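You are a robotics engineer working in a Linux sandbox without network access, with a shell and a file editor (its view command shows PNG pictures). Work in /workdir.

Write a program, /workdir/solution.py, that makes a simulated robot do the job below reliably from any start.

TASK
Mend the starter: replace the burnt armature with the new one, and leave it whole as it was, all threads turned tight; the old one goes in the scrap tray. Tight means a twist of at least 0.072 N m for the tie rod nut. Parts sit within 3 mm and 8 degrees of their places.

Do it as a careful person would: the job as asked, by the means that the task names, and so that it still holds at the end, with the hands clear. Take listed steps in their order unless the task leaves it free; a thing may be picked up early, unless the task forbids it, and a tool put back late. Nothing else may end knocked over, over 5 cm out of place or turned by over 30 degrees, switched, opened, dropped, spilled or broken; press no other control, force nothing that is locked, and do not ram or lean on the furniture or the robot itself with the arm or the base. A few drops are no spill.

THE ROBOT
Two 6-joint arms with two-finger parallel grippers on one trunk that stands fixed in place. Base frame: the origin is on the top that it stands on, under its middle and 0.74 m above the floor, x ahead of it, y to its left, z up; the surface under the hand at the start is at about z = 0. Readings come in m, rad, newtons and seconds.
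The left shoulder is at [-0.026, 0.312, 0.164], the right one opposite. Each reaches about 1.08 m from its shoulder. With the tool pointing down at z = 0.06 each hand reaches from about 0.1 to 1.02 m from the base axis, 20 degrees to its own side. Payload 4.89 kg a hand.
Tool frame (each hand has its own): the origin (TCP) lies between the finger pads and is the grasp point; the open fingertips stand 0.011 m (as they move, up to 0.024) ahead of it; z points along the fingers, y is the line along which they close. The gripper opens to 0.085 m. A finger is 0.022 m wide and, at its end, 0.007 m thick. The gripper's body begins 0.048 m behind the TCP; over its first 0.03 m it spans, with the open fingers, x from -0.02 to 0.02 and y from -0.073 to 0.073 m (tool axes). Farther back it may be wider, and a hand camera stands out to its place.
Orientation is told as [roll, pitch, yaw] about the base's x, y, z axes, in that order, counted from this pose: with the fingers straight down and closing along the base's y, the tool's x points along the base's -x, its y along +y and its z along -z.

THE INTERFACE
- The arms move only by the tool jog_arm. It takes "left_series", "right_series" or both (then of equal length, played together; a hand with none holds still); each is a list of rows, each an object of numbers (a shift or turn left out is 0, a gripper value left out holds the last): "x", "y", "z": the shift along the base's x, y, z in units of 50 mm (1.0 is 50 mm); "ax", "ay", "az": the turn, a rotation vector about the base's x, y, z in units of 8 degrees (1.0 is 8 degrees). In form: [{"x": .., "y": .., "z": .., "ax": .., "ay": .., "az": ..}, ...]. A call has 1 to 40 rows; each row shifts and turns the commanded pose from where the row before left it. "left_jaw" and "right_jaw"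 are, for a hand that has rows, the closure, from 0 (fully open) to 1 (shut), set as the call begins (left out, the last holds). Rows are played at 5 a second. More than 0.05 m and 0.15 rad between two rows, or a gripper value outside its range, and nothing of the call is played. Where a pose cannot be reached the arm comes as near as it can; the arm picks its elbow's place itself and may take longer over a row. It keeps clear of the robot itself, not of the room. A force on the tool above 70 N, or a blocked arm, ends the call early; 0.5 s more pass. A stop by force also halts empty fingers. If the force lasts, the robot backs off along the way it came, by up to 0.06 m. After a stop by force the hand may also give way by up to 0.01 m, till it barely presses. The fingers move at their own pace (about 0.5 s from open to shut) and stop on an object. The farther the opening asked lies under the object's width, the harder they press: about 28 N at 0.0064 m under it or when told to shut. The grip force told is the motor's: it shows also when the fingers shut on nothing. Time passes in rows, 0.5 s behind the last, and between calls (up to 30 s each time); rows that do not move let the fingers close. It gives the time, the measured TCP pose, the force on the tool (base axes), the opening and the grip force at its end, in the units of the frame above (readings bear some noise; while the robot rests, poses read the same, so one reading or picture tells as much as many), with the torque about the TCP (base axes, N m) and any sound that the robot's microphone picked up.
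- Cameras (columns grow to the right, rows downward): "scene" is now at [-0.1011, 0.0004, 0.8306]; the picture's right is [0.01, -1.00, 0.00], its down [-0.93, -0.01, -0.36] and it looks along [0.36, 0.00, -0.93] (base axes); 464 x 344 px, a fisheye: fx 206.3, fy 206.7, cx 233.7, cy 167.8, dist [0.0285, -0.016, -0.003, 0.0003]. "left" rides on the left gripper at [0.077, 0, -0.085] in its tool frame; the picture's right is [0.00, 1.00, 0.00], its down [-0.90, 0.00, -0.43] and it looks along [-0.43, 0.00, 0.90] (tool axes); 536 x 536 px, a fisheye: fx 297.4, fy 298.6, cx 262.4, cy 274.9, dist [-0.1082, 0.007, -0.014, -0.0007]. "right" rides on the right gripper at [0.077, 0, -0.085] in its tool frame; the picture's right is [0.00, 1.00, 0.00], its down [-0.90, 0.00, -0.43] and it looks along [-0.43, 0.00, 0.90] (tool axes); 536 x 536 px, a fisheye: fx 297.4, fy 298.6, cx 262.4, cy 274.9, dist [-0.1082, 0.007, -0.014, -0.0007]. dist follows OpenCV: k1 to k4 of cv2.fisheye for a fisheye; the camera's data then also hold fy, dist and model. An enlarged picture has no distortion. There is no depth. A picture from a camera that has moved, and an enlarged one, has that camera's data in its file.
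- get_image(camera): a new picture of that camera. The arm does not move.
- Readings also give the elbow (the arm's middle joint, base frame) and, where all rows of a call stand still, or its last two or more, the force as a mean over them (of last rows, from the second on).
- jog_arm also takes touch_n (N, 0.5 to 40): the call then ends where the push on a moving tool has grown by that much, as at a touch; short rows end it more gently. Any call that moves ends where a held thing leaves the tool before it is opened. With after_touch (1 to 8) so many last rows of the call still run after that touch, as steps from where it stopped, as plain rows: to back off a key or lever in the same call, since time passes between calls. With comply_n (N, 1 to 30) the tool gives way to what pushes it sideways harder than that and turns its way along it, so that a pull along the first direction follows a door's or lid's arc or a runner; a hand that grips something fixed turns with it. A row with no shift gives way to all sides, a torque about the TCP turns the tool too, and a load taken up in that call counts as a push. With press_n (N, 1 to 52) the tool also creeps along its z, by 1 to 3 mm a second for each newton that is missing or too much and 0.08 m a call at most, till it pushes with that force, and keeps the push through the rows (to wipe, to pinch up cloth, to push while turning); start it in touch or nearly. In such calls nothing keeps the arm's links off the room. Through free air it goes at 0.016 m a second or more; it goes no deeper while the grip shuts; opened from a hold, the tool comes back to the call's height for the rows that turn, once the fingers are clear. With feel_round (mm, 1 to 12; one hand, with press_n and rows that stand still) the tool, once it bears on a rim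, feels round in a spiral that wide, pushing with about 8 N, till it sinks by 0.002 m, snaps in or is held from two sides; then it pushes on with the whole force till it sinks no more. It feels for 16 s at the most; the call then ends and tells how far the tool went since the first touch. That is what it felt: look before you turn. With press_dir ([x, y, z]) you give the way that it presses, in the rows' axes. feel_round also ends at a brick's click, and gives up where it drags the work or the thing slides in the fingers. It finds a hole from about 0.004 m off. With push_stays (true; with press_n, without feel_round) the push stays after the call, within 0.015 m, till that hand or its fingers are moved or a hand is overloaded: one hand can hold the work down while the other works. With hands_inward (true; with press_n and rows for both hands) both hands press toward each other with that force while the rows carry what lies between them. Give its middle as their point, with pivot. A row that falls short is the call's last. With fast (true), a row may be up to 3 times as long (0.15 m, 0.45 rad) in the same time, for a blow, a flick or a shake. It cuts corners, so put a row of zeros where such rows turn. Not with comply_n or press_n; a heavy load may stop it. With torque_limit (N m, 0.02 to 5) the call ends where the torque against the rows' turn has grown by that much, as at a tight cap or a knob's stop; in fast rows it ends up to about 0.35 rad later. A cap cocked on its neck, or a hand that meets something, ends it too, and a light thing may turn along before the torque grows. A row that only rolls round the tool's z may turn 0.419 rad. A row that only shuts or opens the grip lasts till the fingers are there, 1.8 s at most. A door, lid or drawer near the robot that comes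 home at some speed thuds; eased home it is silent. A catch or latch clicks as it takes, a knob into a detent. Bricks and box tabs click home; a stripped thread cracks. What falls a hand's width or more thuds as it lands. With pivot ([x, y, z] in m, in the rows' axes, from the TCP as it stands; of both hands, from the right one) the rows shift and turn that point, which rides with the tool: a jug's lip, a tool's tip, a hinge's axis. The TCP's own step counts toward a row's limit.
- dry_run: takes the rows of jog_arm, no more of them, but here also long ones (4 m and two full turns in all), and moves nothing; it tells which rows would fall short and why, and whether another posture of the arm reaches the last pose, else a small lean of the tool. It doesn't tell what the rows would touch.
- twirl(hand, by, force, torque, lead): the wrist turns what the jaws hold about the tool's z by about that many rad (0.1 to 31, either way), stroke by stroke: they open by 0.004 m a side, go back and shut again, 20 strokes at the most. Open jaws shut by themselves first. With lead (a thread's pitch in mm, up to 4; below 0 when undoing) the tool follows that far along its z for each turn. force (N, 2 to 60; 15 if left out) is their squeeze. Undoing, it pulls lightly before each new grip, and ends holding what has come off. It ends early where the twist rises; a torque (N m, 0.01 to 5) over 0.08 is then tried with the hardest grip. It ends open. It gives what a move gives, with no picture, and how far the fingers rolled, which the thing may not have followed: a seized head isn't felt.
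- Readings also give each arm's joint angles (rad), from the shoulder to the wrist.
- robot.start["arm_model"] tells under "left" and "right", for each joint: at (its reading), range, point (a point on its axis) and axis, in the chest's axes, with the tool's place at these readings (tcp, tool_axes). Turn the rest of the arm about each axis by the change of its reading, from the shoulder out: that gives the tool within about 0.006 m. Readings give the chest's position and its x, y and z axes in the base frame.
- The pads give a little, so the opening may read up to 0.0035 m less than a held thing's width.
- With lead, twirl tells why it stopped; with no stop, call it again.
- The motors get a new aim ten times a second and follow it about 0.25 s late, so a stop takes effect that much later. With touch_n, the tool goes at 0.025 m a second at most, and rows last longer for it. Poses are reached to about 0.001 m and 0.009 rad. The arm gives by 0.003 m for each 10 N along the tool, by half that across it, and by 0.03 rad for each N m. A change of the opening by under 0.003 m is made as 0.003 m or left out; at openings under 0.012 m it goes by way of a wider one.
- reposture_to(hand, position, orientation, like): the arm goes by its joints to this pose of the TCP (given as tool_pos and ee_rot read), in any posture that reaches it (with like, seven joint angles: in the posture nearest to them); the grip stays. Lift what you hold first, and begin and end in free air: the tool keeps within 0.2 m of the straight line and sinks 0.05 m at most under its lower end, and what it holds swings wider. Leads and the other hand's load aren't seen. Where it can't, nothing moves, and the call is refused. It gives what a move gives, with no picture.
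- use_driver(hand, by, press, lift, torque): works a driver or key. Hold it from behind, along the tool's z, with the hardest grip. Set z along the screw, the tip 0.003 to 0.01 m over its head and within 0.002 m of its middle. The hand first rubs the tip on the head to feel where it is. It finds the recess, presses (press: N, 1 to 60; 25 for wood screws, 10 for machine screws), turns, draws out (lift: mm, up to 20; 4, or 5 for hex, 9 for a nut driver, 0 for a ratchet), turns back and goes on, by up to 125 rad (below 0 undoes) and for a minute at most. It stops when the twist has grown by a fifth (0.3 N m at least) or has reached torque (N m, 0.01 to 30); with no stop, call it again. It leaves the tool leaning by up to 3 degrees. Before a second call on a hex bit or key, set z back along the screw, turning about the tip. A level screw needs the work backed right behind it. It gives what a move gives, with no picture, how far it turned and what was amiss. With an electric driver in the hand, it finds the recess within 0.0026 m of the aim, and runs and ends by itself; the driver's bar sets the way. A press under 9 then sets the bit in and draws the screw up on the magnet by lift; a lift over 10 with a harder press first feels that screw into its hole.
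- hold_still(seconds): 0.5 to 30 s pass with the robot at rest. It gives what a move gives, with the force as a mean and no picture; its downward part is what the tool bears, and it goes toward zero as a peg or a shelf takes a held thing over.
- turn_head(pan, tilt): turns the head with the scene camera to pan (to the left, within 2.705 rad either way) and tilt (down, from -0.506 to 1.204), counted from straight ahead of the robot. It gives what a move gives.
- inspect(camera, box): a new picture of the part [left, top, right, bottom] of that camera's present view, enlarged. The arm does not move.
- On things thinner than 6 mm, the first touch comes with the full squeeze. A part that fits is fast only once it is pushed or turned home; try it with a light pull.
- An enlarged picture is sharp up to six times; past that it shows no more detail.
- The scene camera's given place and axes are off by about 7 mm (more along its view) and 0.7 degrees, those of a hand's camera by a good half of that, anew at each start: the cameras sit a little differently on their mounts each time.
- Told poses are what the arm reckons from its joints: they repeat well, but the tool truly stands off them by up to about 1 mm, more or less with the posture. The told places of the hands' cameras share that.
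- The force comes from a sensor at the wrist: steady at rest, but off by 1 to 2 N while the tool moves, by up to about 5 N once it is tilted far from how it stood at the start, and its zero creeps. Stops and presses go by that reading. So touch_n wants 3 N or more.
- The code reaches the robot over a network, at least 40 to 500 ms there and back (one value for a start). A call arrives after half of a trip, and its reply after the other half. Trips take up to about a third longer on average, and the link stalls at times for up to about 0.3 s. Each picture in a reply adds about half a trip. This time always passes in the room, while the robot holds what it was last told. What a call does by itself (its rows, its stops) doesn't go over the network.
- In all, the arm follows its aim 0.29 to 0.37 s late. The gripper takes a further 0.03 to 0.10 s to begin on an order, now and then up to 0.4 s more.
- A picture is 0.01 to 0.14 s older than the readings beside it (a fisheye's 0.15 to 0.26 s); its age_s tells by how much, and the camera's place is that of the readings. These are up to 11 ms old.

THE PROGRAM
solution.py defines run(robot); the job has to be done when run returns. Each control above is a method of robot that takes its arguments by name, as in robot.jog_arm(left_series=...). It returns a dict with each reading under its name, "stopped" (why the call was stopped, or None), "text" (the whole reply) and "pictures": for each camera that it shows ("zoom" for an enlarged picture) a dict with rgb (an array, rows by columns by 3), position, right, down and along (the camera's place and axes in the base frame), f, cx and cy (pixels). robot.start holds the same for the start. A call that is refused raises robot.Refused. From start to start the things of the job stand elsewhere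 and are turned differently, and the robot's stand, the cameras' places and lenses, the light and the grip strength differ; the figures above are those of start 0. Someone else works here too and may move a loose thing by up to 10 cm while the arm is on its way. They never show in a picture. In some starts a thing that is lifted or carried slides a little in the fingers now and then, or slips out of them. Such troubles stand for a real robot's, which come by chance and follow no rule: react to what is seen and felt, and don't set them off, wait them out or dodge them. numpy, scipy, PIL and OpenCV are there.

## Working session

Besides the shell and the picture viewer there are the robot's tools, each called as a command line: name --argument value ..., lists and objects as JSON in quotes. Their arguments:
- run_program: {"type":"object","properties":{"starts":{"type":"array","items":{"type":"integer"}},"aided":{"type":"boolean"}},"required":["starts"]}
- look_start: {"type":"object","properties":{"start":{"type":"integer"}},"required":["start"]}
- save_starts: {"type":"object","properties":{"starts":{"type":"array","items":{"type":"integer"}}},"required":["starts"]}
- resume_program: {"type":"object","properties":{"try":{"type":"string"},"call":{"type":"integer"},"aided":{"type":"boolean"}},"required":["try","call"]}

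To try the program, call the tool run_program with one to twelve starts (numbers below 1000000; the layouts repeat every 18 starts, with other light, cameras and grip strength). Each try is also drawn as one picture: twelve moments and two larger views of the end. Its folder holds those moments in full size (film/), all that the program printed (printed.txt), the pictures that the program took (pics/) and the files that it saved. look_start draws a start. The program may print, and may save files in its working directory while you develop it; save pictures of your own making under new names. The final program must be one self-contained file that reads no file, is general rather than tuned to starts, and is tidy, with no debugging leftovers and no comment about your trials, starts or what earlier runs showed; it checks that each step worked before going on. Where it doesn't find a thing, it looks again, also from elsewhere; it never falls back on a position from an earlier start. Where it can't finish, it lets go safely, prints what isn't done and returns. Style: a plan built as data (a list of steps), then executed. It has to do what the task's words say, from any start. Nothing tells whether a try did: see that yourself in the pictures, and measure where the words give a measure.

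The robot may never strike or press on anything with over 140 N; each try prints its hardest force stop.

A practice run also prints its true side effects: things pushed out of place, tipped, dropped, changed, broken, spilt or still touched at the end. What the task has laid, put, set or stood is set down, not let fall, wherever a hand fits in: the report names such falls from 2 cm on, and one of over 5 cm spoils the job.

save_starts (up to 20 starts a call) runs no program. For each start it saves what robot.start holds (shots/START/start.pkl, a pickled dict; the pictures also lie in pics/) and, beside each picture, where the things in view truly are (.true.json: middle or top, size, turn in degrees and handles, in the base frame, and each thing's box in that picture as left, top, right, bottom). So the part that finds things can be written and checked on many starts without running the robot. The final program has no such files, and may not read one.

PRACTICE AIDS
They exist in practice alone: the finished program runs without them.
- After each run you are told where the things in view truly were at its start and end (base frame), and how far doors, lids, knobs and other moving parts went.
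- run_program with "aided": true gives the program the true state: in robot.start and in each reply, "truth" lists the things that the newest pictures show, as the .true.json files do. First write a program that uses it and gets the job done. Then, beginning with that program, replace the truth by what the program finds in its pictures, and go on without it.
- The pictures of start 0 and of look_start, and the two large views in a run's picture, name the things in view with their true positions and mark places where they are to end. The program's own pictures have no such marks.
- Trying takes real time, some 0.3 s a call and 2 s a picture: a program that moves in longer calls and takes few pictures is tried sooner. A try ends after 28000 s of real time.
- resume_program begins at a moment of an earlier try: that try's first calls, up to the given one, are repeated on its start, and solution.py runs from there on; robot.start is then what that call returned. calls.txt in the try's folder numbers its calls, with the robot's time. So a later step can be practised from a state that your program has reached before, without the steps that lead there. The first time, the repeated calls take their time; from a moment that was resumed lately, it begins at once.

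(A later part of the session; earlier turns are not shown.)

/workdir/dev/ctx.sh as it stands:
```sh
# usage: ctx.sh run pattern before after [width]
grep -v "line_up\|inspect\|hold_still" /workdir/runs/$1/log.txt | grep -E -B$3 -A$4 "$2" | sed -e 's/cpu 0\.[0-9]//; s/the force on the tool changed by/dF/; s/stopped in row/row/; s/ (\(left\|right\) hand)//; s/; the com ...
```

View /tmp/m.png

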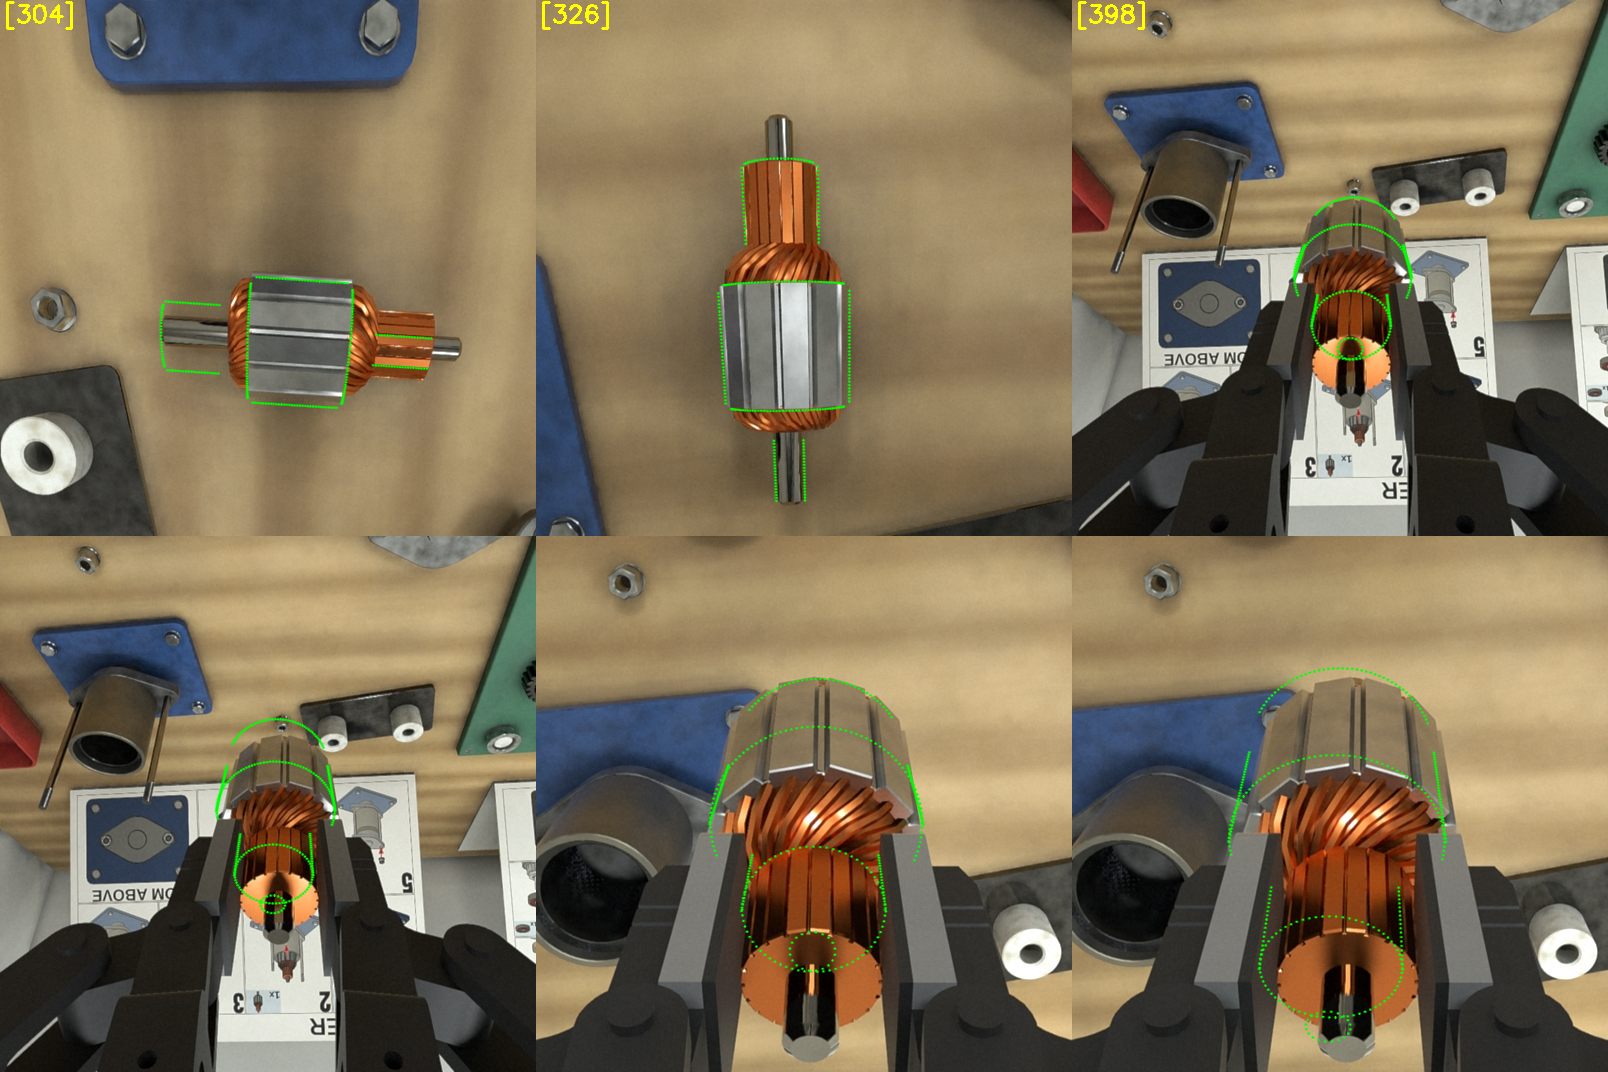

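```bash
cd /workdir && bash dev/ctx.sh 016_start34 "fingers met" 7 0 150 | tail -32; echo == 23;  bash dev/ctx.sh 016_start23 "fingers met" 8 3 150;
```

```text
#427 t893 travel<sight<take n3 [313.5 -142.7 61.6 y-22.5 l0.4] F[1.2, -0.1, 1.4] w0.0255 g0.0
   search first nut r2 [313.2 -142.9 -2.0 y97.2 l0.0] score 0.67 
   refine first nut [313.1 -142.7 -1.9 y97.0 l0.0]  
#432 t898 straddle<take<take_well n12,=5 [313.6 -142.5 30.1 y-22.9 l0.4] F[1.4, -0.2, 1.7] w0.0255 g0.1 STOP row 12: dF as much as was asked; the comm
!!! run_down: the fingers met something on their way to the first nut
--
   search first nut r8 [313.1 -142.7 0.0 y82.7 l0.0] score 0.75 
   refine first nut [312.9 -142.6 0.0 y82.7 l0.0]  
#441 t910 travel<sight<take n3,ht_jaw=0.694 [312.7 -142.1 181.1 y-37.4 l0.1] F[1.3, -0.1, 1.3] w0.0255 g0.1
#442 t911 travel<sight<take n3 [313.6 -143.2 61.3 y-37.4 l0.3] F[1.3, 0.0, 1.3] w0.0255 g0.2
   search first nut r2 [312.2 -142.6 0.0 y82.7 l0.0] score 0.62 
   refine first nut [312.3 -142.7 -0.3 y82.5 l0.0]  
#448 t917 straddle<take<take_well n12,=5 [312.4 -142.9 29.9 y-37.4 l0.2] F[.8, -0.6, 1.9] w0.0255 g0.0 STOP row 12: dF as much as was asked; the comma
!!! run_down: the fingers met something on their way to the first nut
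--
   search first nut r8 [313.0 -142.7 0.0 y89.7 l0.0] score 0.78 
   refine first nut [312.8 -142.7 0.0 y89.5 l0.0]  
#457 t929 travel<sight<take n3,ht_jaw=0.694 [312.7 -142.3 180.7 y-30.4 l0.2] F[1.7, -0.2, 1.3] w0.0255 g0.0
#458 t930 travel<sight<take n3 [313.1 -142.3 62.1 y-30.5 l0.2] F[1.5, 0.0, 1.4] w0.0255 g0.0
   search first nut r2 [310.7 -142.0 2.0 y89.5 l0.0] score 0.63 
   refine first nut [310.7 -141.9 2.3 y89.4 l0.0]  
#465 t937 straddle<take<take_well n12,=5 [310.5 -142.4 29.9 y-30.5 l0.2] F[1.1, -0.8, 2.1] w0.0255 g0.2 STOP row 12: dF as much as was asked; the comm
!!! run_down: the fingers met something on their way to the first nut
--
   search first nut r8 [312.8 -142.6 0.0 y103.7 l0.0] score 0.77 
   refine first nut [312.8 -142.4 0.0 y103.5 l0.0]  
#474 t949 travel<sight<take n4,ht_jaw=0.694 [313.6 -142.0 181.6 y-16.7 l0.2] F[1.6, -0.2, 1.0] w0.0255 g0.1
#475 t951 travel<sight<take n4 [312.1 -142.6 61.7 y-16.3 l0.2] F[1.4, 0.3, 1.4] w0.0255 g0.1
   search first nut r2 [310.7 -142.4 2.0 y103.5 l0.0] score 0.71 
   refine first nut [311.0 -142.5 1.5 y103.7 l0.0]  
#481 t957 straddle<take<take_well n12,=5 [310.5 -142.5 29.9 y-16.3 l0.3] F[1.4, 0.0, 1.6] w0.0255 g0.1 STOP row 12: dF as much as was asked; the comma
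!!! run_down: the fingers met something on their way to the first nut
== 23
#292 t794 travel<look<find n8 [246.4 -585.2 186.2 y-179.9 l0.4] F[.0, 0.8, -0.1] w0.0325 g0.1
   search new arm r8 [359.7 -547.7 20.0 y-126.7 l90.0] score 0.32 
   refine new arm [359.7 -547.5 20.0 y-126.1 l90.0]  
#296 t799 travel<sight<take n8,ht_jaw=0.529 [305.9 -623.0 180.4 y-126.2 l0.2] F[-0.8, 1.2, 0.0] w0.0405 g0.1
#297 t800 travel<sight<take n3 [305.3 -620.7 71.7 y-126.3 l0.2] F[-0.7, 0.2, 0.0] w0.0405 g0.0
   search new arm r2 [359.5 -545.4 31.0 y-125.0 l90.0] score 0.32 
   refine new arm [359.5 -545.4 30.8 y-124.8 l90.0]  
#305 t810 straddle<take<take_well n12,=5 [306.6 -621.0 62.5 y-124.7 l0.1] F[-0.2, 0.4, 1.3] w0.0405 g0.2 STOP row 9: dF as much as was asked; the comm
!!! fit: the fingers met something on their way to the new arm
#307 t814 jaws<recover n3,ht_jaw=0.406 [306.6 -621.0 62.5 y-124.7 l0.2] F[-0.4, 0.4, 0.1] w0.0503 g0.0
#308 t817 recover n12 [306.3 -620.6 181.4 y-124.7 l0.1] F[-0.4, 0.3, -0.5] w0.0503 g0.1
#310 t820 travel<look<hunt n8 [248.8 -589.3 270.1 y179.8 l0.1] F[.2, 0.1, -0.3] w0.0503 g0.1
```

```bash
cd /workdir; ls; wc -l src/*.py; cat src/a_geom.py src/b_shapes.py
```

```text
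build.sh
dev
pics
runs
shots
solution.py
src
start0
   85 src/a_geom.py
  125 src/b_shapes.py
  173 src/c_view.py
  150 src/d_arm.py
  262 src/e_job.py
  236 src/f_steps.py
  160 src/g_plan.py
   67 src/z_debug.py
 1258 total
"""Mend the starter: swap its burnt armature for the new one and close it up tight.

Frames are 4x4 matrices. A part's frame has its origin under its middle and z up its axis, and the
jaws close along its y. A hand's frame sits at the TCP, with z up while the fingers point down.
Lengths are in metres. The job itself is PLAN, at the end of the file.
"""
from contextlib import suppress
from dataclasses import dataclass
from itertools import cycle, product

import cv2
import numpy as np
from numpy.linalg import inv, norm
from scipy.ndimage import binary_dilation, distance_transform_edt, label, map_coordinates
from scipy.spatial.transform import Rotation

UP = np.array([0.0, 0.0, 1.0])
QUARTER, HALF, FULL = np.pi / 2, np.pi, 2 * np.pi


class Trouble(Exception):
    """Something did not work out; the step is tried again from what is seen then."""


class Cramped(Trouble):
    """The working arm has no room for a move; the other one may have."""


# ---------------------------------------------------------------- frames

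def frame(place=(), yaw=0.0, pitch=0.0, roll=0.0):
    pose = np.eye(4)
    pose[:3, :3] = Rotation.from_euler('xyz', [roll, pitch, yaw]).as_matrix()
    pose[:len(place), 3] = place
    return pose


def shift(x=0.0, y=0.0, z=0.0):
    pose = np.eye(4)
    pose[:3, 3] = x, y, z
    return pose


def nudge(six):
    """The frame for a shift and a rotation vector."""
    pose = shift(*six[:3])
    pose[:3, :3] = Rotation.from_rotvec(six[3:]).as_matrix()
    return pose


def apply(pose, points):
    return np.asarray(points, float) @ pose[:3, :3].T + pose[:3, 3]


def yaw_of(pose):
    return np.arctan2(-pose[0, 1], pose[1, 1])


def lean_of(pose):
    return np.arccos(np.clip(pose[2, 2], -1, 1))


def wrap(angle, period=FULL):
    return (angle + period / 2) % period - period / 2


def apart(a, b):
    """The level distance between two frames."""
    return norm(a[:2, 3] - b[:2, 3])


def between(some, others):
    """The least gap between two sets of balls (x, y, z, radius)."""
    return np.min(norm(some[:, None, :3] - others[:, :3], axis=-1) - some[:, 3:] - others[:, 3])


def spread(reach, step):
    """Evenly spaced values from -reach to reach, with 0 among them."""
    return np.arange(-round(reach / step), round(reach / step) + 1) * step


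def around(count):
    """That many points on the unit circle."""
    angle = np.arange(count) * FULL / count
    return np.c_[np.cos(angle), np.sin(angle)]


# ---------------------------------------------------------------- what the things look like
# An outline is a table of edge points: each row holds a point, its tangent and the way it faces.

SPACING = 0.001


def rim(circles, z, side=0, top=0):
    """The level, convex edge round some circles (x, y, radius) at height z.

    With `side` 1 it shows only where it faces the camera, with -1 only where it faces away;
    `top` lets it show from above as well.
    """
    cloud = np.vstack([(x, y) + radius * around(96) for x, y, radius in circles])
    hull = cv2.convexHull((cloud * 1000).astype(np.float32))[:, 0].astype(float) / 1000
    legs = np.roll(hull, -1, 0) - hull
    length = norm(legs, axis=1)
    ends = np.cumsum(length)
    count = round(ends[-1] / SPACING)
    run = (np.arange(count) + 0.5) * ends[-1] / count
    leg = np.searchsorted(ends, run)
    along = legs[leg] / length[leg, None]
    points = hull[leg] + along * (run - ends[leg] + length[leg])[:, None]
    ones = np.ones(count)
    return np.c_[points, z * ones, along, 0 * ones, side * along[:, 1], -side * along[:, 0], top * ones]


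def circle(radius, z, x=0.0, **showing):
    return rim([(x, 0, radius)], z, **showing)


def box(length, width, z, radius=0.0):
    return rim([(a * (length / 2 - radius), b * (width / 2 - radius), radius) for a in (1, -1) for b in (1, -1)], z)


def flanks(radius, low, high, hidden=0.0):
    """The two sides of an upright cylinder, seen from along x; `hidden` hides them from above."""
    return np.array([(0, y, z, 0, 0, 1, x, 0, -hidden)
                     for x in (1, -1) for y in (radius, -radius) for z in np.arange(low, high, SPACING)])


def moved(outline, pose):
    turn = pose[:3, :3].T
    return np.c_[apply(pose, outline[:, :3]), outline[:, 3:6] @ turn, outline[:, 6:] @ turn]


ROD, ROD_TOP = 0.039, 0.141
ROD_END = circle(0.003, ROD_TOP)
BASE_PLATE = box(0.1284, 0.1044, 0.010, 0.008)
CASE_RIM = np.vstack([circle(0.028, 0.0975), circle(0.0255, 0.0975)])


@dataclass(eq=False)
class Thing:
    """Something on the bench, and what is known of where it is."""
    name: str
    outline: np.ndarray
    radius: float
    height: float
    period: float               # the turn that brings it onto itself; 0 if it is round
    colour: str = None          # by which it can be picked out from afar
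    pose: np.ndarray = None

    @property
    def middle(self):
        return apply(self.pose, UP * self.height / 2)

    @property
    def points(self):
        return apply(self.pose, self.outline[:, :3])

    @property
    def lying(self):
        return lean_of(self.pose) > 1


@dataclass(eq=False)
class Part(Thing):
    """A part of the starter."""
    seat: np.ndarray = None     # its place in the starter's frame
    entry: float = 0.0          # the height of its foot just before it meets its guides
    rise: float = 0.0           # how far over the seat it comes to rest by itself
    grip: float = 0.0           # the height on it where the pads take it
    width: float = 0.0          # what the jaws read on it
    opening: float = 0.0        # of the jaws, on their way round it
    weight: float = 0.0         # in newtons
    threaded: bool = False
    place: str = 'starter'      # 'starter', 'bench', 'hand' or 'tray'


def nut(name, x):
    corners = [(*corner, 0) for corner in 0.012 / np.sqrt(3) * around(6)]
    outline = np.vstack([rim(corners, 0.012), circle(0.0038, 0.012), circle(0.0074, 0.0012, side=1, top=0.1)])
    return Part(name, outline, 0.008, 0.012, FULL / 6, seat=shift(x, 0, 0.128), entry=0.143, rise=0.0065,
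                grip=0.008, width=0.012, opening=0.026, threaded=True)


def end_cover():
    plate = [(0, 0, 0.0287), (ROD, 0, 0.0092), (-ROD, 0, 0.0092)]
    outline = np.vstack([rim(plate, 0.0222, side=-1, top=0.05), rim(plate, 0.0145, side=1, top=-0.05),
                         circle(0.0111, 0.027), circle(0.0038, 0.023, ROD), circle(0.0038, 0.023, -ROD)])
    return Part('end cover', outline, 0.049, 0.027, HALF, seat=shift(z=0.105), entry=0.129,
                grip=0.010, width=0.058, opening=0.085, weight=1.0)


def brush_plate():
    brushes = [moved(box(0.008, 0.008, 0.012), frame(yaw=(k + 0.5) * QUARTER) @ shift(0.019)) for k in range(4)]
    outline = np.vstack([circle(0.0282, 0.012), circle(0.0242, 0.012), *brushes])
    return Part('brush plate', outline, 0.028, 0.012, QUARTER, seat=shift(z=0.093), entry=0.115,
                grip=0.0065, width=0.056, opening=0.076, weight=1.0)


def armature(name, **known):
    outline = np.vstack([circle(0.0032, 0.108, top=1), circle(0.011, 0.097, side=1, top=2),
                         circle(0.02, 0.0665, side=1, top=0.3), circle(0.02, 0.032, side=1, top=-0.1),
                         flanks(0.0111, 0.078, 0.097), flanks(0.0204, 0.033, 0.066),
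                         flanks(0.005, 0.001, 0.022, hidden=1.5)])
    return Part(name, outline, 0.02, 0.108, 0, seat=shift(z=0.013), entry=0.072,
                grip=0.092, width=0.022, opening=0.04, weight=5.4, **known)


def scrap_tray():
    outline = np.vstack([box(0.16, 0.13, 0.04, 0.014), box(0.152, 0.122, 0.04, 0.01)])
    return Thing('scrap tray', outline, 0.1, 0.04, HALF, 'red')
```

```bash
cd /workdir; cat src/c_view.py src/d_arm.py
```

```text
# ---------------------------------------------------------------- pictures

# Bounds on how much redder, yellower and brighter than the bench's wood a colour is, on a log scale.
COLOURS = {'wood': ((-0.07, -0.14, -9), (0.08, 0.2, 9)),
           'blue': ((-9, -9, -9), (-0.3, -0.55, 9)),
           'red': ((0.55, -0.8, -9), (9, -0.1, 9)),
           'copper': ((0.2, 0, -9), (1, 1.5, 9)),
           'pale': ((-0.3, -0.6, 0), (-0.09, -0.2, 9))}
WOOD = np.array([0.18, 0.36, 4.9])
CELL = 0.004
GROUND = np.stack(np.meshgrid(np.arange(0, 0.75, CELL), np.arange(-0.85, 0.25, CELL), indexing='ij'), -1)


class View:
    """One picture with its camera; `mount` corrects the camera's told place."""

    def __init__(self, picture, mount=np.zeros(6)):
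        self.picture, self.mount = picture, mount
        self.rgb = np.asarray(picture['rgb'], np.float32)
        self.told = shift(*picture['position'])
        self.told[:3, :3] = np.transpose([picture[axis] for axis in ('right', 'down', 'along')])

    @property
    def camera(self):
        return self.told @ nudge(self.mount)

    def project(self, points):
        camera, lens = self.camera, self.picture
        x, y, z = np.moveaxis((points - camera[:3, 3]) @ camera[:3, :3], -1, 0)
        if lens.get('model') == 'fisheye':
            radius = np.hypot(x, y) + 1e-12
            angle = np.minimum(np.arctan2(radius, z), 1.25)
            scale = angle * np.polyval([*lens['dist'][::-1], 1], angle ** 2) / radius
        else:
            scale = 1 / np.maximum(z, 1e-3)
        return np.stack([lens['cx'] + lens['f'] * scale * x, lens['cy'] + lens.get('fy', lens['f']) * scale * y], -1)

    def pixel(self, point):
        """The size of one pixel at that point."""
        return abs((point - self.camera[:3, 3]) @ self.camera[:3, 2]) / self.picture['f']

    def frame_round(self, points):
        """The square [left, top, right, bottom] of this picture that holds the points."""
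        at, size = self.project(points), np.array(self.rgb.shape[1::-1]) - 1
        side = np.clip(np.ptp(at, axis=0).max(), size.min() / 6, size.min())
        corner = np.clip((at.min(0) + at.max(0) - side) / 2, 0, size - side)
        return [int(v) for v in (*corner, *(corner.astype(int) + int(side)))]

    def ground(self, colour, z=0.0):
        """Which cells of GROUND, raised to height z, show that colour."""
        red, green, blue = np.moveaxis(np.log(cv2.blur(self.rgb, (3, 3)) + 8), -1, 0)
        tint = np.dstack([red - green, green - blue, green])
        woody = np.all(abs(tint - WOOD) < (0.1, 0.18, 9), -1)
        tint -= np.median(tint[woody], 0) if woody.any() else WOOD
        low, high = COLOURS[colour]
        mask = np.all((tint > low) & (tint < high), -1).astype(np.uint8)
        at = self.project(np.dstack([GROUND, np.full(GROUND.shape[:2], z)])).astype(np.float32)
        return cv2.remap(mask, at, None, cv2.INTER_NEAREST) > 0

    def patch(self, colour, z):
        """The middle of the largest patch of that colour that stands on wood, or None."""
        mask, wood = self.ground(colour, z), self.ground('wood', z)
        if colour != 'red':
            mask &= ~binary_dilation(self.ground('red', z), iterations=3)
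        patches, count = label(mask)
        best, middle = 3.0, None
        for cells in (patches == k for k in range(1, count + 1)):
            if cells.sum() > best:
                worth = cells.sum() * wood[binary_dilation(cells, iterations=8) & ~cells].mean()
                if worth > best:
                    best, middle = worth, (GROUND[cells].min(0) + GROUND[cells].max(0)) / 2
        return middle

    def edges(self, outline, pose):
        """Which of the outline's points show, where they lie in the picture, and their normals."""
        outline = moved(outline, pose)
        points, sight = outline[:, :3], self.camera[:3, 3] - outline[:, :3]
        at = self.project(points)
        shown = np.sum(outline[:, 6:] * sight, 1) >= 0
        shown &= abs(np.sum(outline[:, 3:6] * sight, 1)) < 0.94 * norm(sight, axis=1)
        shown &= np.all((at > 4) & (at < np.array(self.rgb.shape[1::-1]) - 5), 1)
        tangent = self.project(points + 1e-4 * outline[:, 3:6]) - at
        return shown, at, tangent[:, ::-1] * [1, -1] / (norm(tangent, axis=1)[:, None] + 1e-12)

    def edge_field(self, blur):
        """Per pixel, the doubled angle of the edge there, as a vector of length 0 to 1."""
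        image = cv2.GaussianBlur(np.log(self.rgb + 25), (0, 0), blur)
        gx, gy = (cv2.Sobel(image, -1, *axes) * blur / 8 for axes in ((1, 0), (0, 1)))
        strength = np.sum(gx ** 2 + gy ** 2, -1) + 0.05 ** 2
        return np.dstack([np.sum(gx ** 2 - gy ** 2, -1), np.sum(2 * gx * gy, -1)]) / strength[..., None]

    def nearest_edges(self, at, normal, reach):
        """How far along each normal the clearest edge lies, and how clear it is (0 to 1)."""
        steps = spread(reach + 1.5, 0.5)
        line = at[:, None] + steps[:, None] * normal[:, None]
        image = cv2.GaussianBlur(self.rgb, (0, 0), 0.9)
        colour = np.dstack([map_coordinates(image[..., c], [line[..., 1], line[..., 0]], order=1, mode='nearest')
                            for c in range(3)])
        slope = norm(colour[:, 4:] - colour[:, :-4], axis=-1) / (colour.mean((1, 2))[:, None] + 25)
        left, middle, right = slope[:, :-2], slope[:, 1:-1], slope[:, 2:]
        where = steps[3:-3] + 0.25 * (right - left) / np.maximum(2 * middle - left - right, 1e-9)
        clear = np.where((middle > left) & (middle >= right), middle ** 2 / (middle ** 2 + 0.15 ** 2), 0)
        best = np.arange(len(at)), np.argmax(clear * np.exp(-(steps[3:-3] / reach) ** 2), 1)
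        return np.where(clear[best] > 0, where[best], 0), clear[best]


def largest(mask):
    """The largest patch of a mask."""
    patches, _ = label(mask)
    return mask & (patches == np.argmax(np.bincount(patches[mask], minlength=1)))


def search(view, outline, poses, radius, step, allowed=None):
    """Slide the outline level from each of the poses; the best pose and its score (0 to 1)."""
    field = view.edge_field(max(1.0, 0.6 * step / view.pixel(apply(poses[0], outline[:, :3]).mean(0))))
    line = spread(radius, step)
    grid = np.array([(x, y, 0) for x, y in product(line, line) if np.hypot(x, y) <= radius + step / 2])
    if allowed:
        grid = grid[allowed(poses[0][:2, 3] + grid[:, :2])]
    outline = outline[::max(1, round(step / SPACING))]
    best, best_score = poses[0], 0.0
    for pose in poses:
        shown, _, normal = view.edges(outline, pose)
        if shown.sum() < 8 or not len(grid):
            continue
        nx, ny = normal[shown].T
        doubled = np.c_[nx ** 2 - ny ** 2, 2 * nx * ny]
        points = apply(pose, outline[shown, :3])
        for slides in np.array_split(grid, 1 + len(grid) // 2000):
            at = view.project(points + slides[:, None]).astype(np.float32)
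            scores = np.mean(np.sum(cv2.remap(field, at, None, cv2.INTER_LINEAR) * doubled, -1), -1)
            if scores.max() > best_score:
                best, best_score = shift(*slides[scores.argmax()]) @ pose, float(scores.max())
    return best, best_score


def refine(views, outline, pose, give, mount_give=(0,) * 6, reaches=(4, 3, 2, 1.5, 1.5)):
    """Pull the outline onto the edges in the views, by robust least squares.

    `give` and `mount_give` say how far the pose and the views' mount may be off, axis by axis.
    """
    give = np.r_[give, mount_give]
    free, mount = np.flatnonzero(give), views[0].mount
    unit = np.eye(len(free))

    def placed(change):
        full = np.zeros(12)
        full[free] = change * give[free]
        for each in views:
            each.mount = mount + full[6:]
        return pose @ nudge(full[:6])

    change = np.zeros(len(free))
    for reach in reaches:
        rows = []
        for view in views:
            shown, at, normal = view.edges(outline, placed(change))
            at, normal, points = at[shown], normal[shown], outline[shown, :3]
            if shown.any():
                found = view.nearest_edges(at, normal, reach)
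                moves = [view.project(apply(placed(change + 1e-3 * axis), points)) - at for axis in unit]
                rows.append((1e3 * np.sum(moves * normal[None], -1).T, *found))
        if not rows:
            break
        slope, gap, clear = map(np.concatenate, zip(*rows))
        step = np.zeros(len(free))
        for _ in range(6):
            weight = clear / (1 + ((gap - slope @ step) / (0.35 * reach)) ** 2) ** 2 / 4
            step = np.linalg.solve(slope.T * weight @ slope + unit, slope.T * weight @ gap - change)
        change = change + step
    return placed(change)


# ---------------------------------------------------------------- the arms

PAD = 0.0185        # from the TCP down to where the pads take things
TIPS = 0.024        # from the TCP down to the fingertips
STRETCH = 0.811     # the farthest that the wrist is taken from the shoulder
# Balls (x, y, z, radius) round the fingers, the gripper's body and the camera, in the hand's frame.
HAND_BALLS = np.array([(0, y * side, z, radius) for side in (1, -1)
                       for y, z, radius in ((0.03, -0.005, 0.015), (0.052, 0.03, 0.021), (0.052, 0.065, 0.021))]
                      + [(0, 0, 0.11, 0.042), (0, 0, 0.17, 0.042), (-0.075, 0, 0.1, 0.028)])


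class Arm:
    """One arm with its gripper and its camera."""

    def __init__(self, robot, side, way_to_rest):
        self.robot, self.side, self.way_to_rest = robot, side, way_to_rest
        self.sign = 1 if side == 'right' else -1
        self.shoulder = np.array([0.06, -0.42 * self.sign, 0.164])
        self.reading = robot.start
        self.whole_view = View(robot.start['pictures'][side])
        self.lens = inv(self.pose) @ self.whole_view.told
        self.mount = None
        self.pedestal = np.array([(*self.shoulder[:2], z, radius) for z, radius in ((0.04, 0.085), (0.11, 0.07))])
        self.resting_links = np.vstack([*self.links(way_to_rest[-1])[:, ::2], self.pedestal])

    def do(self, control, **arguments):
        """Call a control of the robot; why it stopped early, if it did."""
        self.reading = getattr(self.robot, control)(**arguments)
        return self.reading['stopped']

    def read(self, name):
        return self.reading[f'{self.side}_{name}']

    @property
    def pose(self):
        return frame(self.read('tool_pos'), *self.read('ee_rot')[::-1])

    def swing(self, pose):
        """The angle of the arm's plane with the hand at that pose."""
        x, y, _ = apply(pose, 0.242 * UP) - self.shoulder
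        return np.arctan2(y, x) - self.sign * np.arcsin(min(1.0, 0.134 / np.hypot(x, y)))

    def wrist_turn(self, pose):
        """How far the wrist's last joint is from the middle of its range, anticlockwise from above."""
        return wrap(yaw_of(pose) - self.swing(pose))

    def links(self, pose):
        """Balls round the arm's links with the hand at that pose, or None if that is out of reach."""
        wrist, swing = apply(pose, 0.242 * UP), self.swing(pose)
        out = np.array([np.cos(swing), np.sin(swing), 0])
        across = np.cross(UP, out)
        bend = np.cross(across, pose[:3, 2])
        knuckle = wrist - 0.1 * bend / norm(bend)
        ahead, up = (knuckle - self.shoulder) @ out, knuckle[2] - self.shoulder[2]
        span = np.hypot(ahead, up)
        if not 0.15 < span < STRETCH or norm((wrist - self.shoulder)[:2]) < 0.16:
            return None
        slope = np.arctan2(up, ahead) + np.arccos((0.425 ** 2 + span ** 2 - 0.392 ** 2) / (0.85 * span))
        elbow = self.shoulder + 0.425 * (np.cos(slope) * out + np.sin(slope) * UP)
        inward = self.sign * across
        limbs = [(self.shoulder, self.shoulder + 0.158 * inward, 0.06),
                 (self.shoulder + 0.138 * inward, elbow + 0.138 * inward, 0.05),
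                 (elbow, elbow + 0.147 * inward, 0.06), (elbow, knuckle - 0.127 * inward, 0.04),
                 (knuckle - 0.147 * inward, knuckle, 0.042), (knuckle, wrist, 0.045)]
        return np.array([np.c_[np.linspace(a, b, 8), np.full(8, radius)] for a, b, radius in limbs])

    def within_reach(self, pose):
        """That pose, drawn toward the shoulder as far as it takes to reach it."""
        toward = (self.shoulder - pose[:3, 3]) * (1, 1, 0)
        for distance in np.arange(0, 0.15, 0.005):
            nearer = shift(*toward * distance / norm(toward)) @ pose
            if self.links(nearer) is not None:
                return nearer
        return pose

    def coordinates(self, pose):
        """Place, yaw, pitch and roll, with the yaw unwound as the wrist has to turn."""
        roll, pitch, yaw = Rotation.from_matrix(pose[:3, :3]).as_euler('xyz')
        return np.r_[pose[:3, 3], self.swing(pose) + wrap(yaw - self.swing(pose)), pitch, roll]

    def line(self, start, end, stride, turn=0.13):
        """The poses along the straight way from start to end, without the start."""
        start, end = self.coordinates(start), self.coordinates(end)
        count = int(max(norm(end[:3] - start[:3]) / stride, norm(end[3:] - start[3:]) / turn)) + 1
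        return [self.within_reach(frame(values[:3], *values[3:])) for values in np.linspace(start, end, count + 1)[1:]]

    def rows(self, goals, *steps):
        """The rows that lead straight through the goals."""
        poses = [self.pose]
        for goal in goals:
            poses += self.line(poses[-1], goal, *steps)
        rows = []
        for before, after in zip(poses, poses[1:]):
            turn = Rotation.from_matrix(after[:3, :3] @ before[:3, :3].T).as_rotvec()
            row = np.r_[(after - before)[:3, 3] / 0.05, turn / np.radians(8)]
            rows.append(dict(zip(('x', 'y', 'z', 'ax', 'ay', 'az'), row.tolist())))
        return rows

    def can_go(self, *goals):
        """Whether the robot finds the way through the goals in reach and clear of itself."""
        return 'short' not in self.robot.dry_run(**{f'{self.side}_series': self.rows(goals, 0.1, 0.6)})['text']

    def move(self, *goals, stride=0.04, opening=None, **options):
        """Go straight through the goals; whether a touch or anything else stopped the arm."""
        rows = self.rows(goals, stride)
        if opening is not None:
            options[f'{self.side}_jaw'] = 1 - opening / 0.085
        return any(self.do('jog_arm', **{f'{self.side}_series': rows[first:first + 40]}, **options)
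                   for first in range(0, len(rows), 40))

    def go(self, goal, **options):
        """A move that has to arrive."""
        if self.move(goal, **options) or norm((self.pose - goal)[:3, 3]) > 0.006:
            raise Trouble(f'the {self.side} arm did not get through: {self.reading["stopped"] or "out of reach"}')

    def at_height(self, z):
        """The hand's pose, straight above or below where it is."""
        return shift(z=z - self.pose[2, 3]) @ self.pose

    def line_up(self, goal, point):
        """Go to the goal, and correct until that point of the hand's frame is right at its place."""
        if not np.allclose(self.pose[:3, :3], goal[:3, :3], atol=0.008) or apart(self.pose, goal) > 0.002:
            self.go(goal)
        for slack in np.linspace(0.0004, 0.0008, 5):
            missing = apply(goal, point) - apply(self.pose, point)
            if norm(missing * (1, 1, 0.7)) < slack:
                return
            self.go(shift(*missing - missing.clip(-0.001, 0.001) / 3) @ self.pose)

    def jaws(self, opening):
        self.do('jog_arm', **{f'{self.side}_series': [{}] * 3, f'{self.side}_jaw': 1 - opening / 0.085})

    def twist(self):
        """The mean torque on the wrist about the vertical."""
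        readings = []
        for _ in range(4):
            self.do('hold_still', seconds=0.5)
            readings.append(self.read('moment')[2])
        return np.mean(readings)

    def picture(self, points, margin=0.012):
        """An enlarged picture of the points, with a level margin round them."""
        self.do('hold_still', seconds=0.5)
        self.whole_view.told = self.pose @ self.lens
        mount = self.whole_view.mount = np.zeros(6) if self.mount is None else self.mount
        cloud = np.vstack([np.add(points, (*margin * way, 0)) for way in around(12)])
        reply = self.robot.inspect(camera=self.side, box=self.whole_view.frame_round(cloud))
        return View(reply['pictures']['zoom'], mount)
```

```bash
cd /workdir; cat src/e_job.py
```

```text
# ---------------------------------------------------------------- the work place

CRUISE = ROD_TOP + 0.016    # nothing that the hand carries goes across lower than this
CLUTTER = 0.03              # the height of the small things that lie about
ROOM = 0.02                 # a gap that counts as ample
SELF_GAP = 0.018            # what the robot keeps between its own parts
SURE = 0.3                  # the score from which an outline counts as seen
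LEANS = np.radians([0, 10, -10, 20, -20, 30, -30])
YAWS = np.arange(8) * FULL / 8


class Bench:
    """The robot at its bench: what it knows of the things there, and how it gets about and looks."""

    def __init__(self, robot):
        self.robot = robot
        self.arms = [Arm(robot, 'left', [shift(0.35, 0.15, 0.4)]),
                     Arm(robot, 'right', [shift(0.33, -0.33, 0.65), frame((0.13, -0.12, 0.69), 0.9)])]
        self.arm = self.worker = None               # the arm that is out, and the one that suits the starter
        self.held = self.hold = None                # the part in the jaws, and its pose in the hand's frame
        self.awry = False                           # whether it sits too badly there to be worked with
        self.wood = self.wall = self.leaflets = None
        self.pans = cycle((-0.6, -0.9, -0.3))
        parts = [nut('first nut', ROD), nut('second nut', -ROD), end_cover(), brush_plate(),
                 armature('burnt armature'), armature('new armature', colour='copper', place='bench')]
        self.parts = {part.name: part for part in parts}
        self.starter = Thing('starter', self.starter_outline(), 0.06, ROD_TOP, HALF, 'blue')
        self.tray = scrap_tray()

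    def other(self, arm):
        return self.arms[arm is self.arms[0]]

    def starter_outline(self):
        """The starter as it looks from above with the parts that are on it now."""
        on = {name: part for name, part in self.parts.items() if part.place == 'starter'}
        top = on.get('end cover') or on.get('brush plate')
        return np.vstack([BASE_PLATE, moved(top.outline, top.seat) if top else CASE_RIM,
                          *(moved(ROD_END, shift(x)) for x in (ROD, -ROD))])

    @property
    def loose(self):
        return [part for part in self.parts.values() if part.place == 'bench']

    @property
    def hang(self):
        """How far the fingers, or what they hold, reach under the TCP."""
        return self.held.grip + PAD if self.held else TIPS

    # -- keeping clear

    def posts(self):
        """Upright cylinders (x, y, radius, height) round what stands on the bench."""
        posts = [(*self.starter.pose[:2, 3], 0.03, 0.132)]
        posts += [(*apply(self.starter.pose, (x, 0, 0))[:2], 0.01, ROD_TOP) for x in (ROD, -ROD)]
        posts += [(*part.middle[:2], part.height / 2, 2 * part.radius) if part.lying else
                  (*part.middle[:2], part.radius + 0.1 * part.height, part.height) for part in self.loose]
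        return np.array(posts)

    def to_leaflets(self, points):
        """How far each point is from the leaflets, which lean back from their front edges."""
        x, y, z = points.T[..., None]
        before = 0.9 * (self.leaflets[:, 0] + 0.5 * z - x)
        return np.hypot(before.clip(0), y - self.leaflets[:, 1]).min(1, initial=1.0)

    def gap(self, arm, pose, at=None):
        """The least gap round the arm, up to ROOM; the hand may come close to what stands `at` a point."""
        links = arm.links(pose)
        if links is None or abs(arm.wrist_turn(pose)) > 2.85:
            return -1.0
        hand = np.c_[apply(pose, HAND_BALLS[:, :3]), HAND_BALLS[:, 3]]
        posts = self.posts()
        others = posts if at is None else posts[norm(posts[:, :2] - at[:2], axis=1) > 0.045]
        gaps = [ROOM]
        for balls, things in ((links.reshape(-1, 4), posts), (hand, others)):
            x, y, z, radius = balls.T[..., None]
            beside = np.hypot(x - things[:, 0], y - things[:, 1]) - things[:, 2]
            gaps += [np.min(np.hypot(beside.clip(0), (z - things[:, 3]).clip(0)) - radius, initial=ROOM),
                     np.min(y - radius - self.wall), np.min(self.to_leaflets(balls[:, :3]) - balls[:, 3])]
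        other = self.other(arm).resting_links
        gaps += [between(hand, np.vstack([*links[:2], arm.pedestal, other])) - SELF_GAP,
                 between(np.vstack(links[3:]), other) - SELF_GAP, np.min(hand[-3:, 2] - hand[-3:, 3]) - CLUTTER]
        return min(gaps)

    def above(self, pose, hang=0.0):
        """The pose raised until what hangs from the hand is at cruising height."""
        return self.arm.within_reach(shift(z=max(0.0, CRUISE + max(hang, self.hang) - pose[2, 3])) @ pose)

    def rate(self, way, at=None, hang=0.0, lean=0.0):
        """How good some poses in a row are for the hand: room comes first, then that lean and little turning."""
        arm, top = self.arm, self.above(way[0], hang)
        room = min(self.gap(arm, pose, at) for pose in (*way, top, *arm.line(top, way[0], 0.06)))
        if room > -ROOM:
            across = arm.line(self.above(arm.pose), top, 0.1, 1.0)
            room = min(room, *(self.gap(arm, pose, at) + ROOM / 2 for pose in across))
        turning = abs(arm.wrist_turn(way[0]) - arm.wrist_turn(arm.pose))
        return room - 0.012 * np.mean([abs(lean_of(pose) - lean) for pose in way]) - 0.0004 * turning

    def passable(self, way, hang=0.0):
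        """Whether the robot itself agrees to some poses in a row, and to the way there."""
        stops = way[::-1][::1 + len(way) // 6][::-1]
        return self.arm.can_go(self.above(self.arm.pose), self.above(way[0], hang), way[0], *stops)

    def best(self, ways, what, at=None, hang=0.0, lean=0.0, enough=np.inf):
        """The first of the passable ways that rates well enough, or else the best one."""
        rates = np.full(len(ways), -1.0)
        for index, way in enumerate(ways):
            rate = self.rate(way, at, hang, lean)
            if rate <= enough:
                rates[index] = rate
            elif self.passable(way, hang):
                return way
        for index in np.argsort(-rates)[:20]:
            if rates[index] > -0.008 and self.passable(ways[index], hang):
                return ways[index]
        raise Cramped(f'the {self.arm.side} arm has no room to {what}')

    def travel(self, goal, opening=None):
        """Up, across at cruising height and down to the goal."""
        for stop, jaws in (self.above(self.arm.pose), None), (self.above(goal), opening), (goal, None):
            if jaws or not np.allclose(stop[:3, 3], self.arm.pose[:3, 3], atol=0.002) \
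                    or not np.allclose(stop, self.arm.pose, atol=0.02):
                self.arm.go(stop, opening=jaws, stride=0.03 if self.held else 0.04)

    def use(self, arm):
        """Send the arm that is out to rest and bring out this one, or none."""
        if self.arm not in (arm, None):
            for stop in self.above(self.arm.pose, 0.12), *self.arm.way_to_rest:
                self.arm.go(stop)
        if arm not in (self.arm, None):
            for stop in arm.way_to_rest[-2::-1]:
                arm.go(stop)
        self.arm = arm
        if arm and arm.mount is None:
            self.calibrate()

    # -- looking

    def overview(self):
        """The bench from the head camera, with both arms out of the way."""
        arm = self.arm
        self.use(None)
        self.robot.turn_head(pan=next(self.pans), tilt=1.1)
        whole = View(self.robot.get_image(camera='scene')['pictures']['scene'])
        area = np.array(list(product((0.05, 0.6), (-0.72, 0.1), [0])))
        view = View(self.robot.inspect(camera='scene', box=whole.frame_round(area))['pictures']['zoom'])
        self.use(arm)
        return view

    def look(self, points, margin=0.012, level=0.0, yaws=YAWS):
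        """A picture of the points, with the camera as straight over them as the arm allows."""
        level, middle = max(level, CRUISE + self.hang + 0.005), (np.min(points, 0) + np.max(points, 0)) / 2
        ways = [[frame(middle[:2], yaw, lean) @ shift(0.08, 0, level / np.cos(lean) + 0.08 * np.tan(lean))]
                for yaw, lean in product(yaws, LEANS)]
        self.travel(self.best(ways, 'look there')[0])
        return self.arm.picture(points, margin)

    def stances(self, thing, centre, step):
        """All the ways in which the thing may stand at that place."""
        if thing.period:
            turns = np.linspace(-0.5, 0.5, 2 + int(thing.period * thing.radius / step / 1.5)) * thing.period
            return [frame(centre[:2], yaw_of(thing.pose) + turn) for turn in turns]
        lying = [frame((*centre[:2], thing.radius), yaw, QUARTER) @ shift(z=-thing.height / 2)
                 for yaw in np.arange(0, FULL, step / 0.03)]
        return [frame((*centre[:2], z), yaw_of(self.arm.pose)) for z in (0, 0.006)] + lying

    def match(self, view, thing, pose, radius=0.004, lifts=(0.0,), turn=0.06):
        """The pose near the given one at which the thing's outline fits the picture, and its score."""
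        if not thing.period and lean_of(pose) < 1:
            turns = [yaw_of(self.arm.pose) - yaw_of(pose)]
        else:
            turns = spread(turn, 0.001 / thing.radius if thing.period else 0.02)
        middle = shift(*apply(pose, UP * thing.height / 2))
        poses = [middle @ frame(UP * lift, yaw) @ inv(middle) @ pose for yaw, lift in product(turns, lifts)]
        return search(view, thing.outline, poses, radius, 0.0007)

    def spot(self, view, thing):
        """Place a thing roughly by its colour; whether it shows."""
        middle = view.patch(thing.colour, {'blue': 0.01, 'red': 0.025, 'copper': 0.055}[thing.colour])
        if middle is not None:
            thing.pose = frame(middle, QUARTER if thing.pose is None else yaw_of(thing.pose))
        return middle is not None

    def vacant(self, places, thing):
        """Which of the places are not known to be taken by something else."""
        others = [other for other in (self.starter, *self.loose) if other is not thing]
        return np.all([self.to_leaflets(np.c_[places, np.zeros(len(places))]) > 0.01,
                       *(norm(places - other.middle[:2], axis=1) > other.radius + 0.004 for other in others)], 0)

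    def hunt(self, thing, attempt):
        """A wide look for a thing; later attempts look from elsewhere. Whether it shows."""
        if thing.colour and attempt == 2 and not self.held:
            self.spot(self.overview(), thing)
        centre = thing.middle * (1, 1, 0)
        if attempt > 2:
            centre[:2] += 0.14 * around(4)[attempt % 4]
        try:
            view = self.look([centre], 0.19, level=0.27)
        except Cramped:
            if attempt <= 2:
                raise
            return False
        radius, step = 0.16, np.clip(thing.radius / 12, 0.001, 0.003)
        if thing.colour:
            if not self.spot(view, thing):
                return False
            centre, radius = thing.middle, 0.05
        pose, score = search(view, thing.outline, self.stances(thing, centre, step), radius, step,
                             lambda places: self.vacant(places, thing))
        if score > SURE:
            thing.pose = pose
        return score > SURE

    def find(self, thing, yaws=None):
        """See from above exactly where a thing stands on the bench; the picture."""
        self.starter.outline = self.starter_outline()
        if yaws is None:
            yaws = yaw_of(thing.pose) + (np.array([0, HALF]) if thing is self.starter else YAWS)
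        for attempt in range(1 if thing.colour and thing is not self.starter else 0, 7):
            if attempt and not self.hunt(thing, attempt):
                continue
            view = self.look(thing.points, 0.016, yaws=yaws)
            pose, score = self.match(view, thing, thing.pose, 0.008, turn=min(0.05 + 0.004 / thing.radius, 0.55))
            if score > SURE:
                level = (0, 0.002, 0.002, 0.05, 0, 0) if lean_of(pose) > 1 else (0.002, 0.002, 0, 0, 0, 0.05)
                thing.pose = refine([view], thing.outline, pose, level)
                return view
        raise Trouble(f'the {thing.name} is not to be seen')

    def calibrate(self):
        """Learn how the working hand's camera sits, by looking at the starter from all round."""
        arm, starter = self.arm, self.starter
        starter.outline = self.starter_outline()
        view = self.look(starter.points, 0.06, level=0.27)
        stances = [shift(z=z) @ pose for pose in self.stances(starter, starter.middle, 0.003) for z in spread(0.01, 0.01)]
        rough, score = search(view, starter.outline, stances, 0.04, 0.003)
        if score < SURE:
            raise Trouble('the starter is not to be seen')
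        starter.pose = frame(rough[:2, 3], yaw_of(rough))
        stands = []
        for turn, offsets in zip((0, 0, 1, 2, 2, 3), ([0.08], [0], [0.08, 0.04, 0], [0], [0.08, 0.04], [0.08, 0.04, 0])):
            poses = [starter.pose @ frame(yaw=turn * QUARTER) @ shift(x, 0, 0.19) for x in offsets]
            stands += [pose for pose in poses if self.gap(arm, pose) > 0.005 and self.passable([pose])][:1]
        views, rows, tops = [], [], []
        for stand in sorted(stands, key=arm.wrist_turn):
            self.travel(stand, opening=0.085)
            view = arm.picture(starter.points, 0.025)
            pose, _ = search(view, starter.outline, [shift(z=z) @ starter.pose for z in spread(0.02, 0.004)], 0.024, 0.002)
            pose, score = self.match(view, starter, pose, 0.003, spread(0.004, 0.001))
            if score > SURE:
                pose = refine([view], starter.outline, pose, (0.002,) * 3 + (0.01, 0.01, 0.03))
                views.append(view)
                rows.append(np.c_[np.eye(3)[:, :2], -view.told[:3, :3]])
                tops.append(apply(pose, 0.13 * UP) - 0.13 * UP)
        if len(views) < 3:
            raise Trouble('the starter does not show clearly enough to set up the camera')
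        solution = np.linalg.lstsq(np.vstack(rows), np.concatenate(tops), rcond=None)[0]
        views[0].mount = np.r_[solution[2:], 0, 0, 0]
        pose = refine(views, starter.outline, frame(solution[:2], yaw_of(starter.pose)),
                      (0.005, 0.005, 0, 0.001, 0.001, 0.05), (0.004,) * 3 + (0.01,) * 3, (8, 6, 4, 3, 2, 1.5, 1.5))
        arm.mount, starter.pose = views[0].mount, frame(pose[:2, 3], yaw_of(pose))
```

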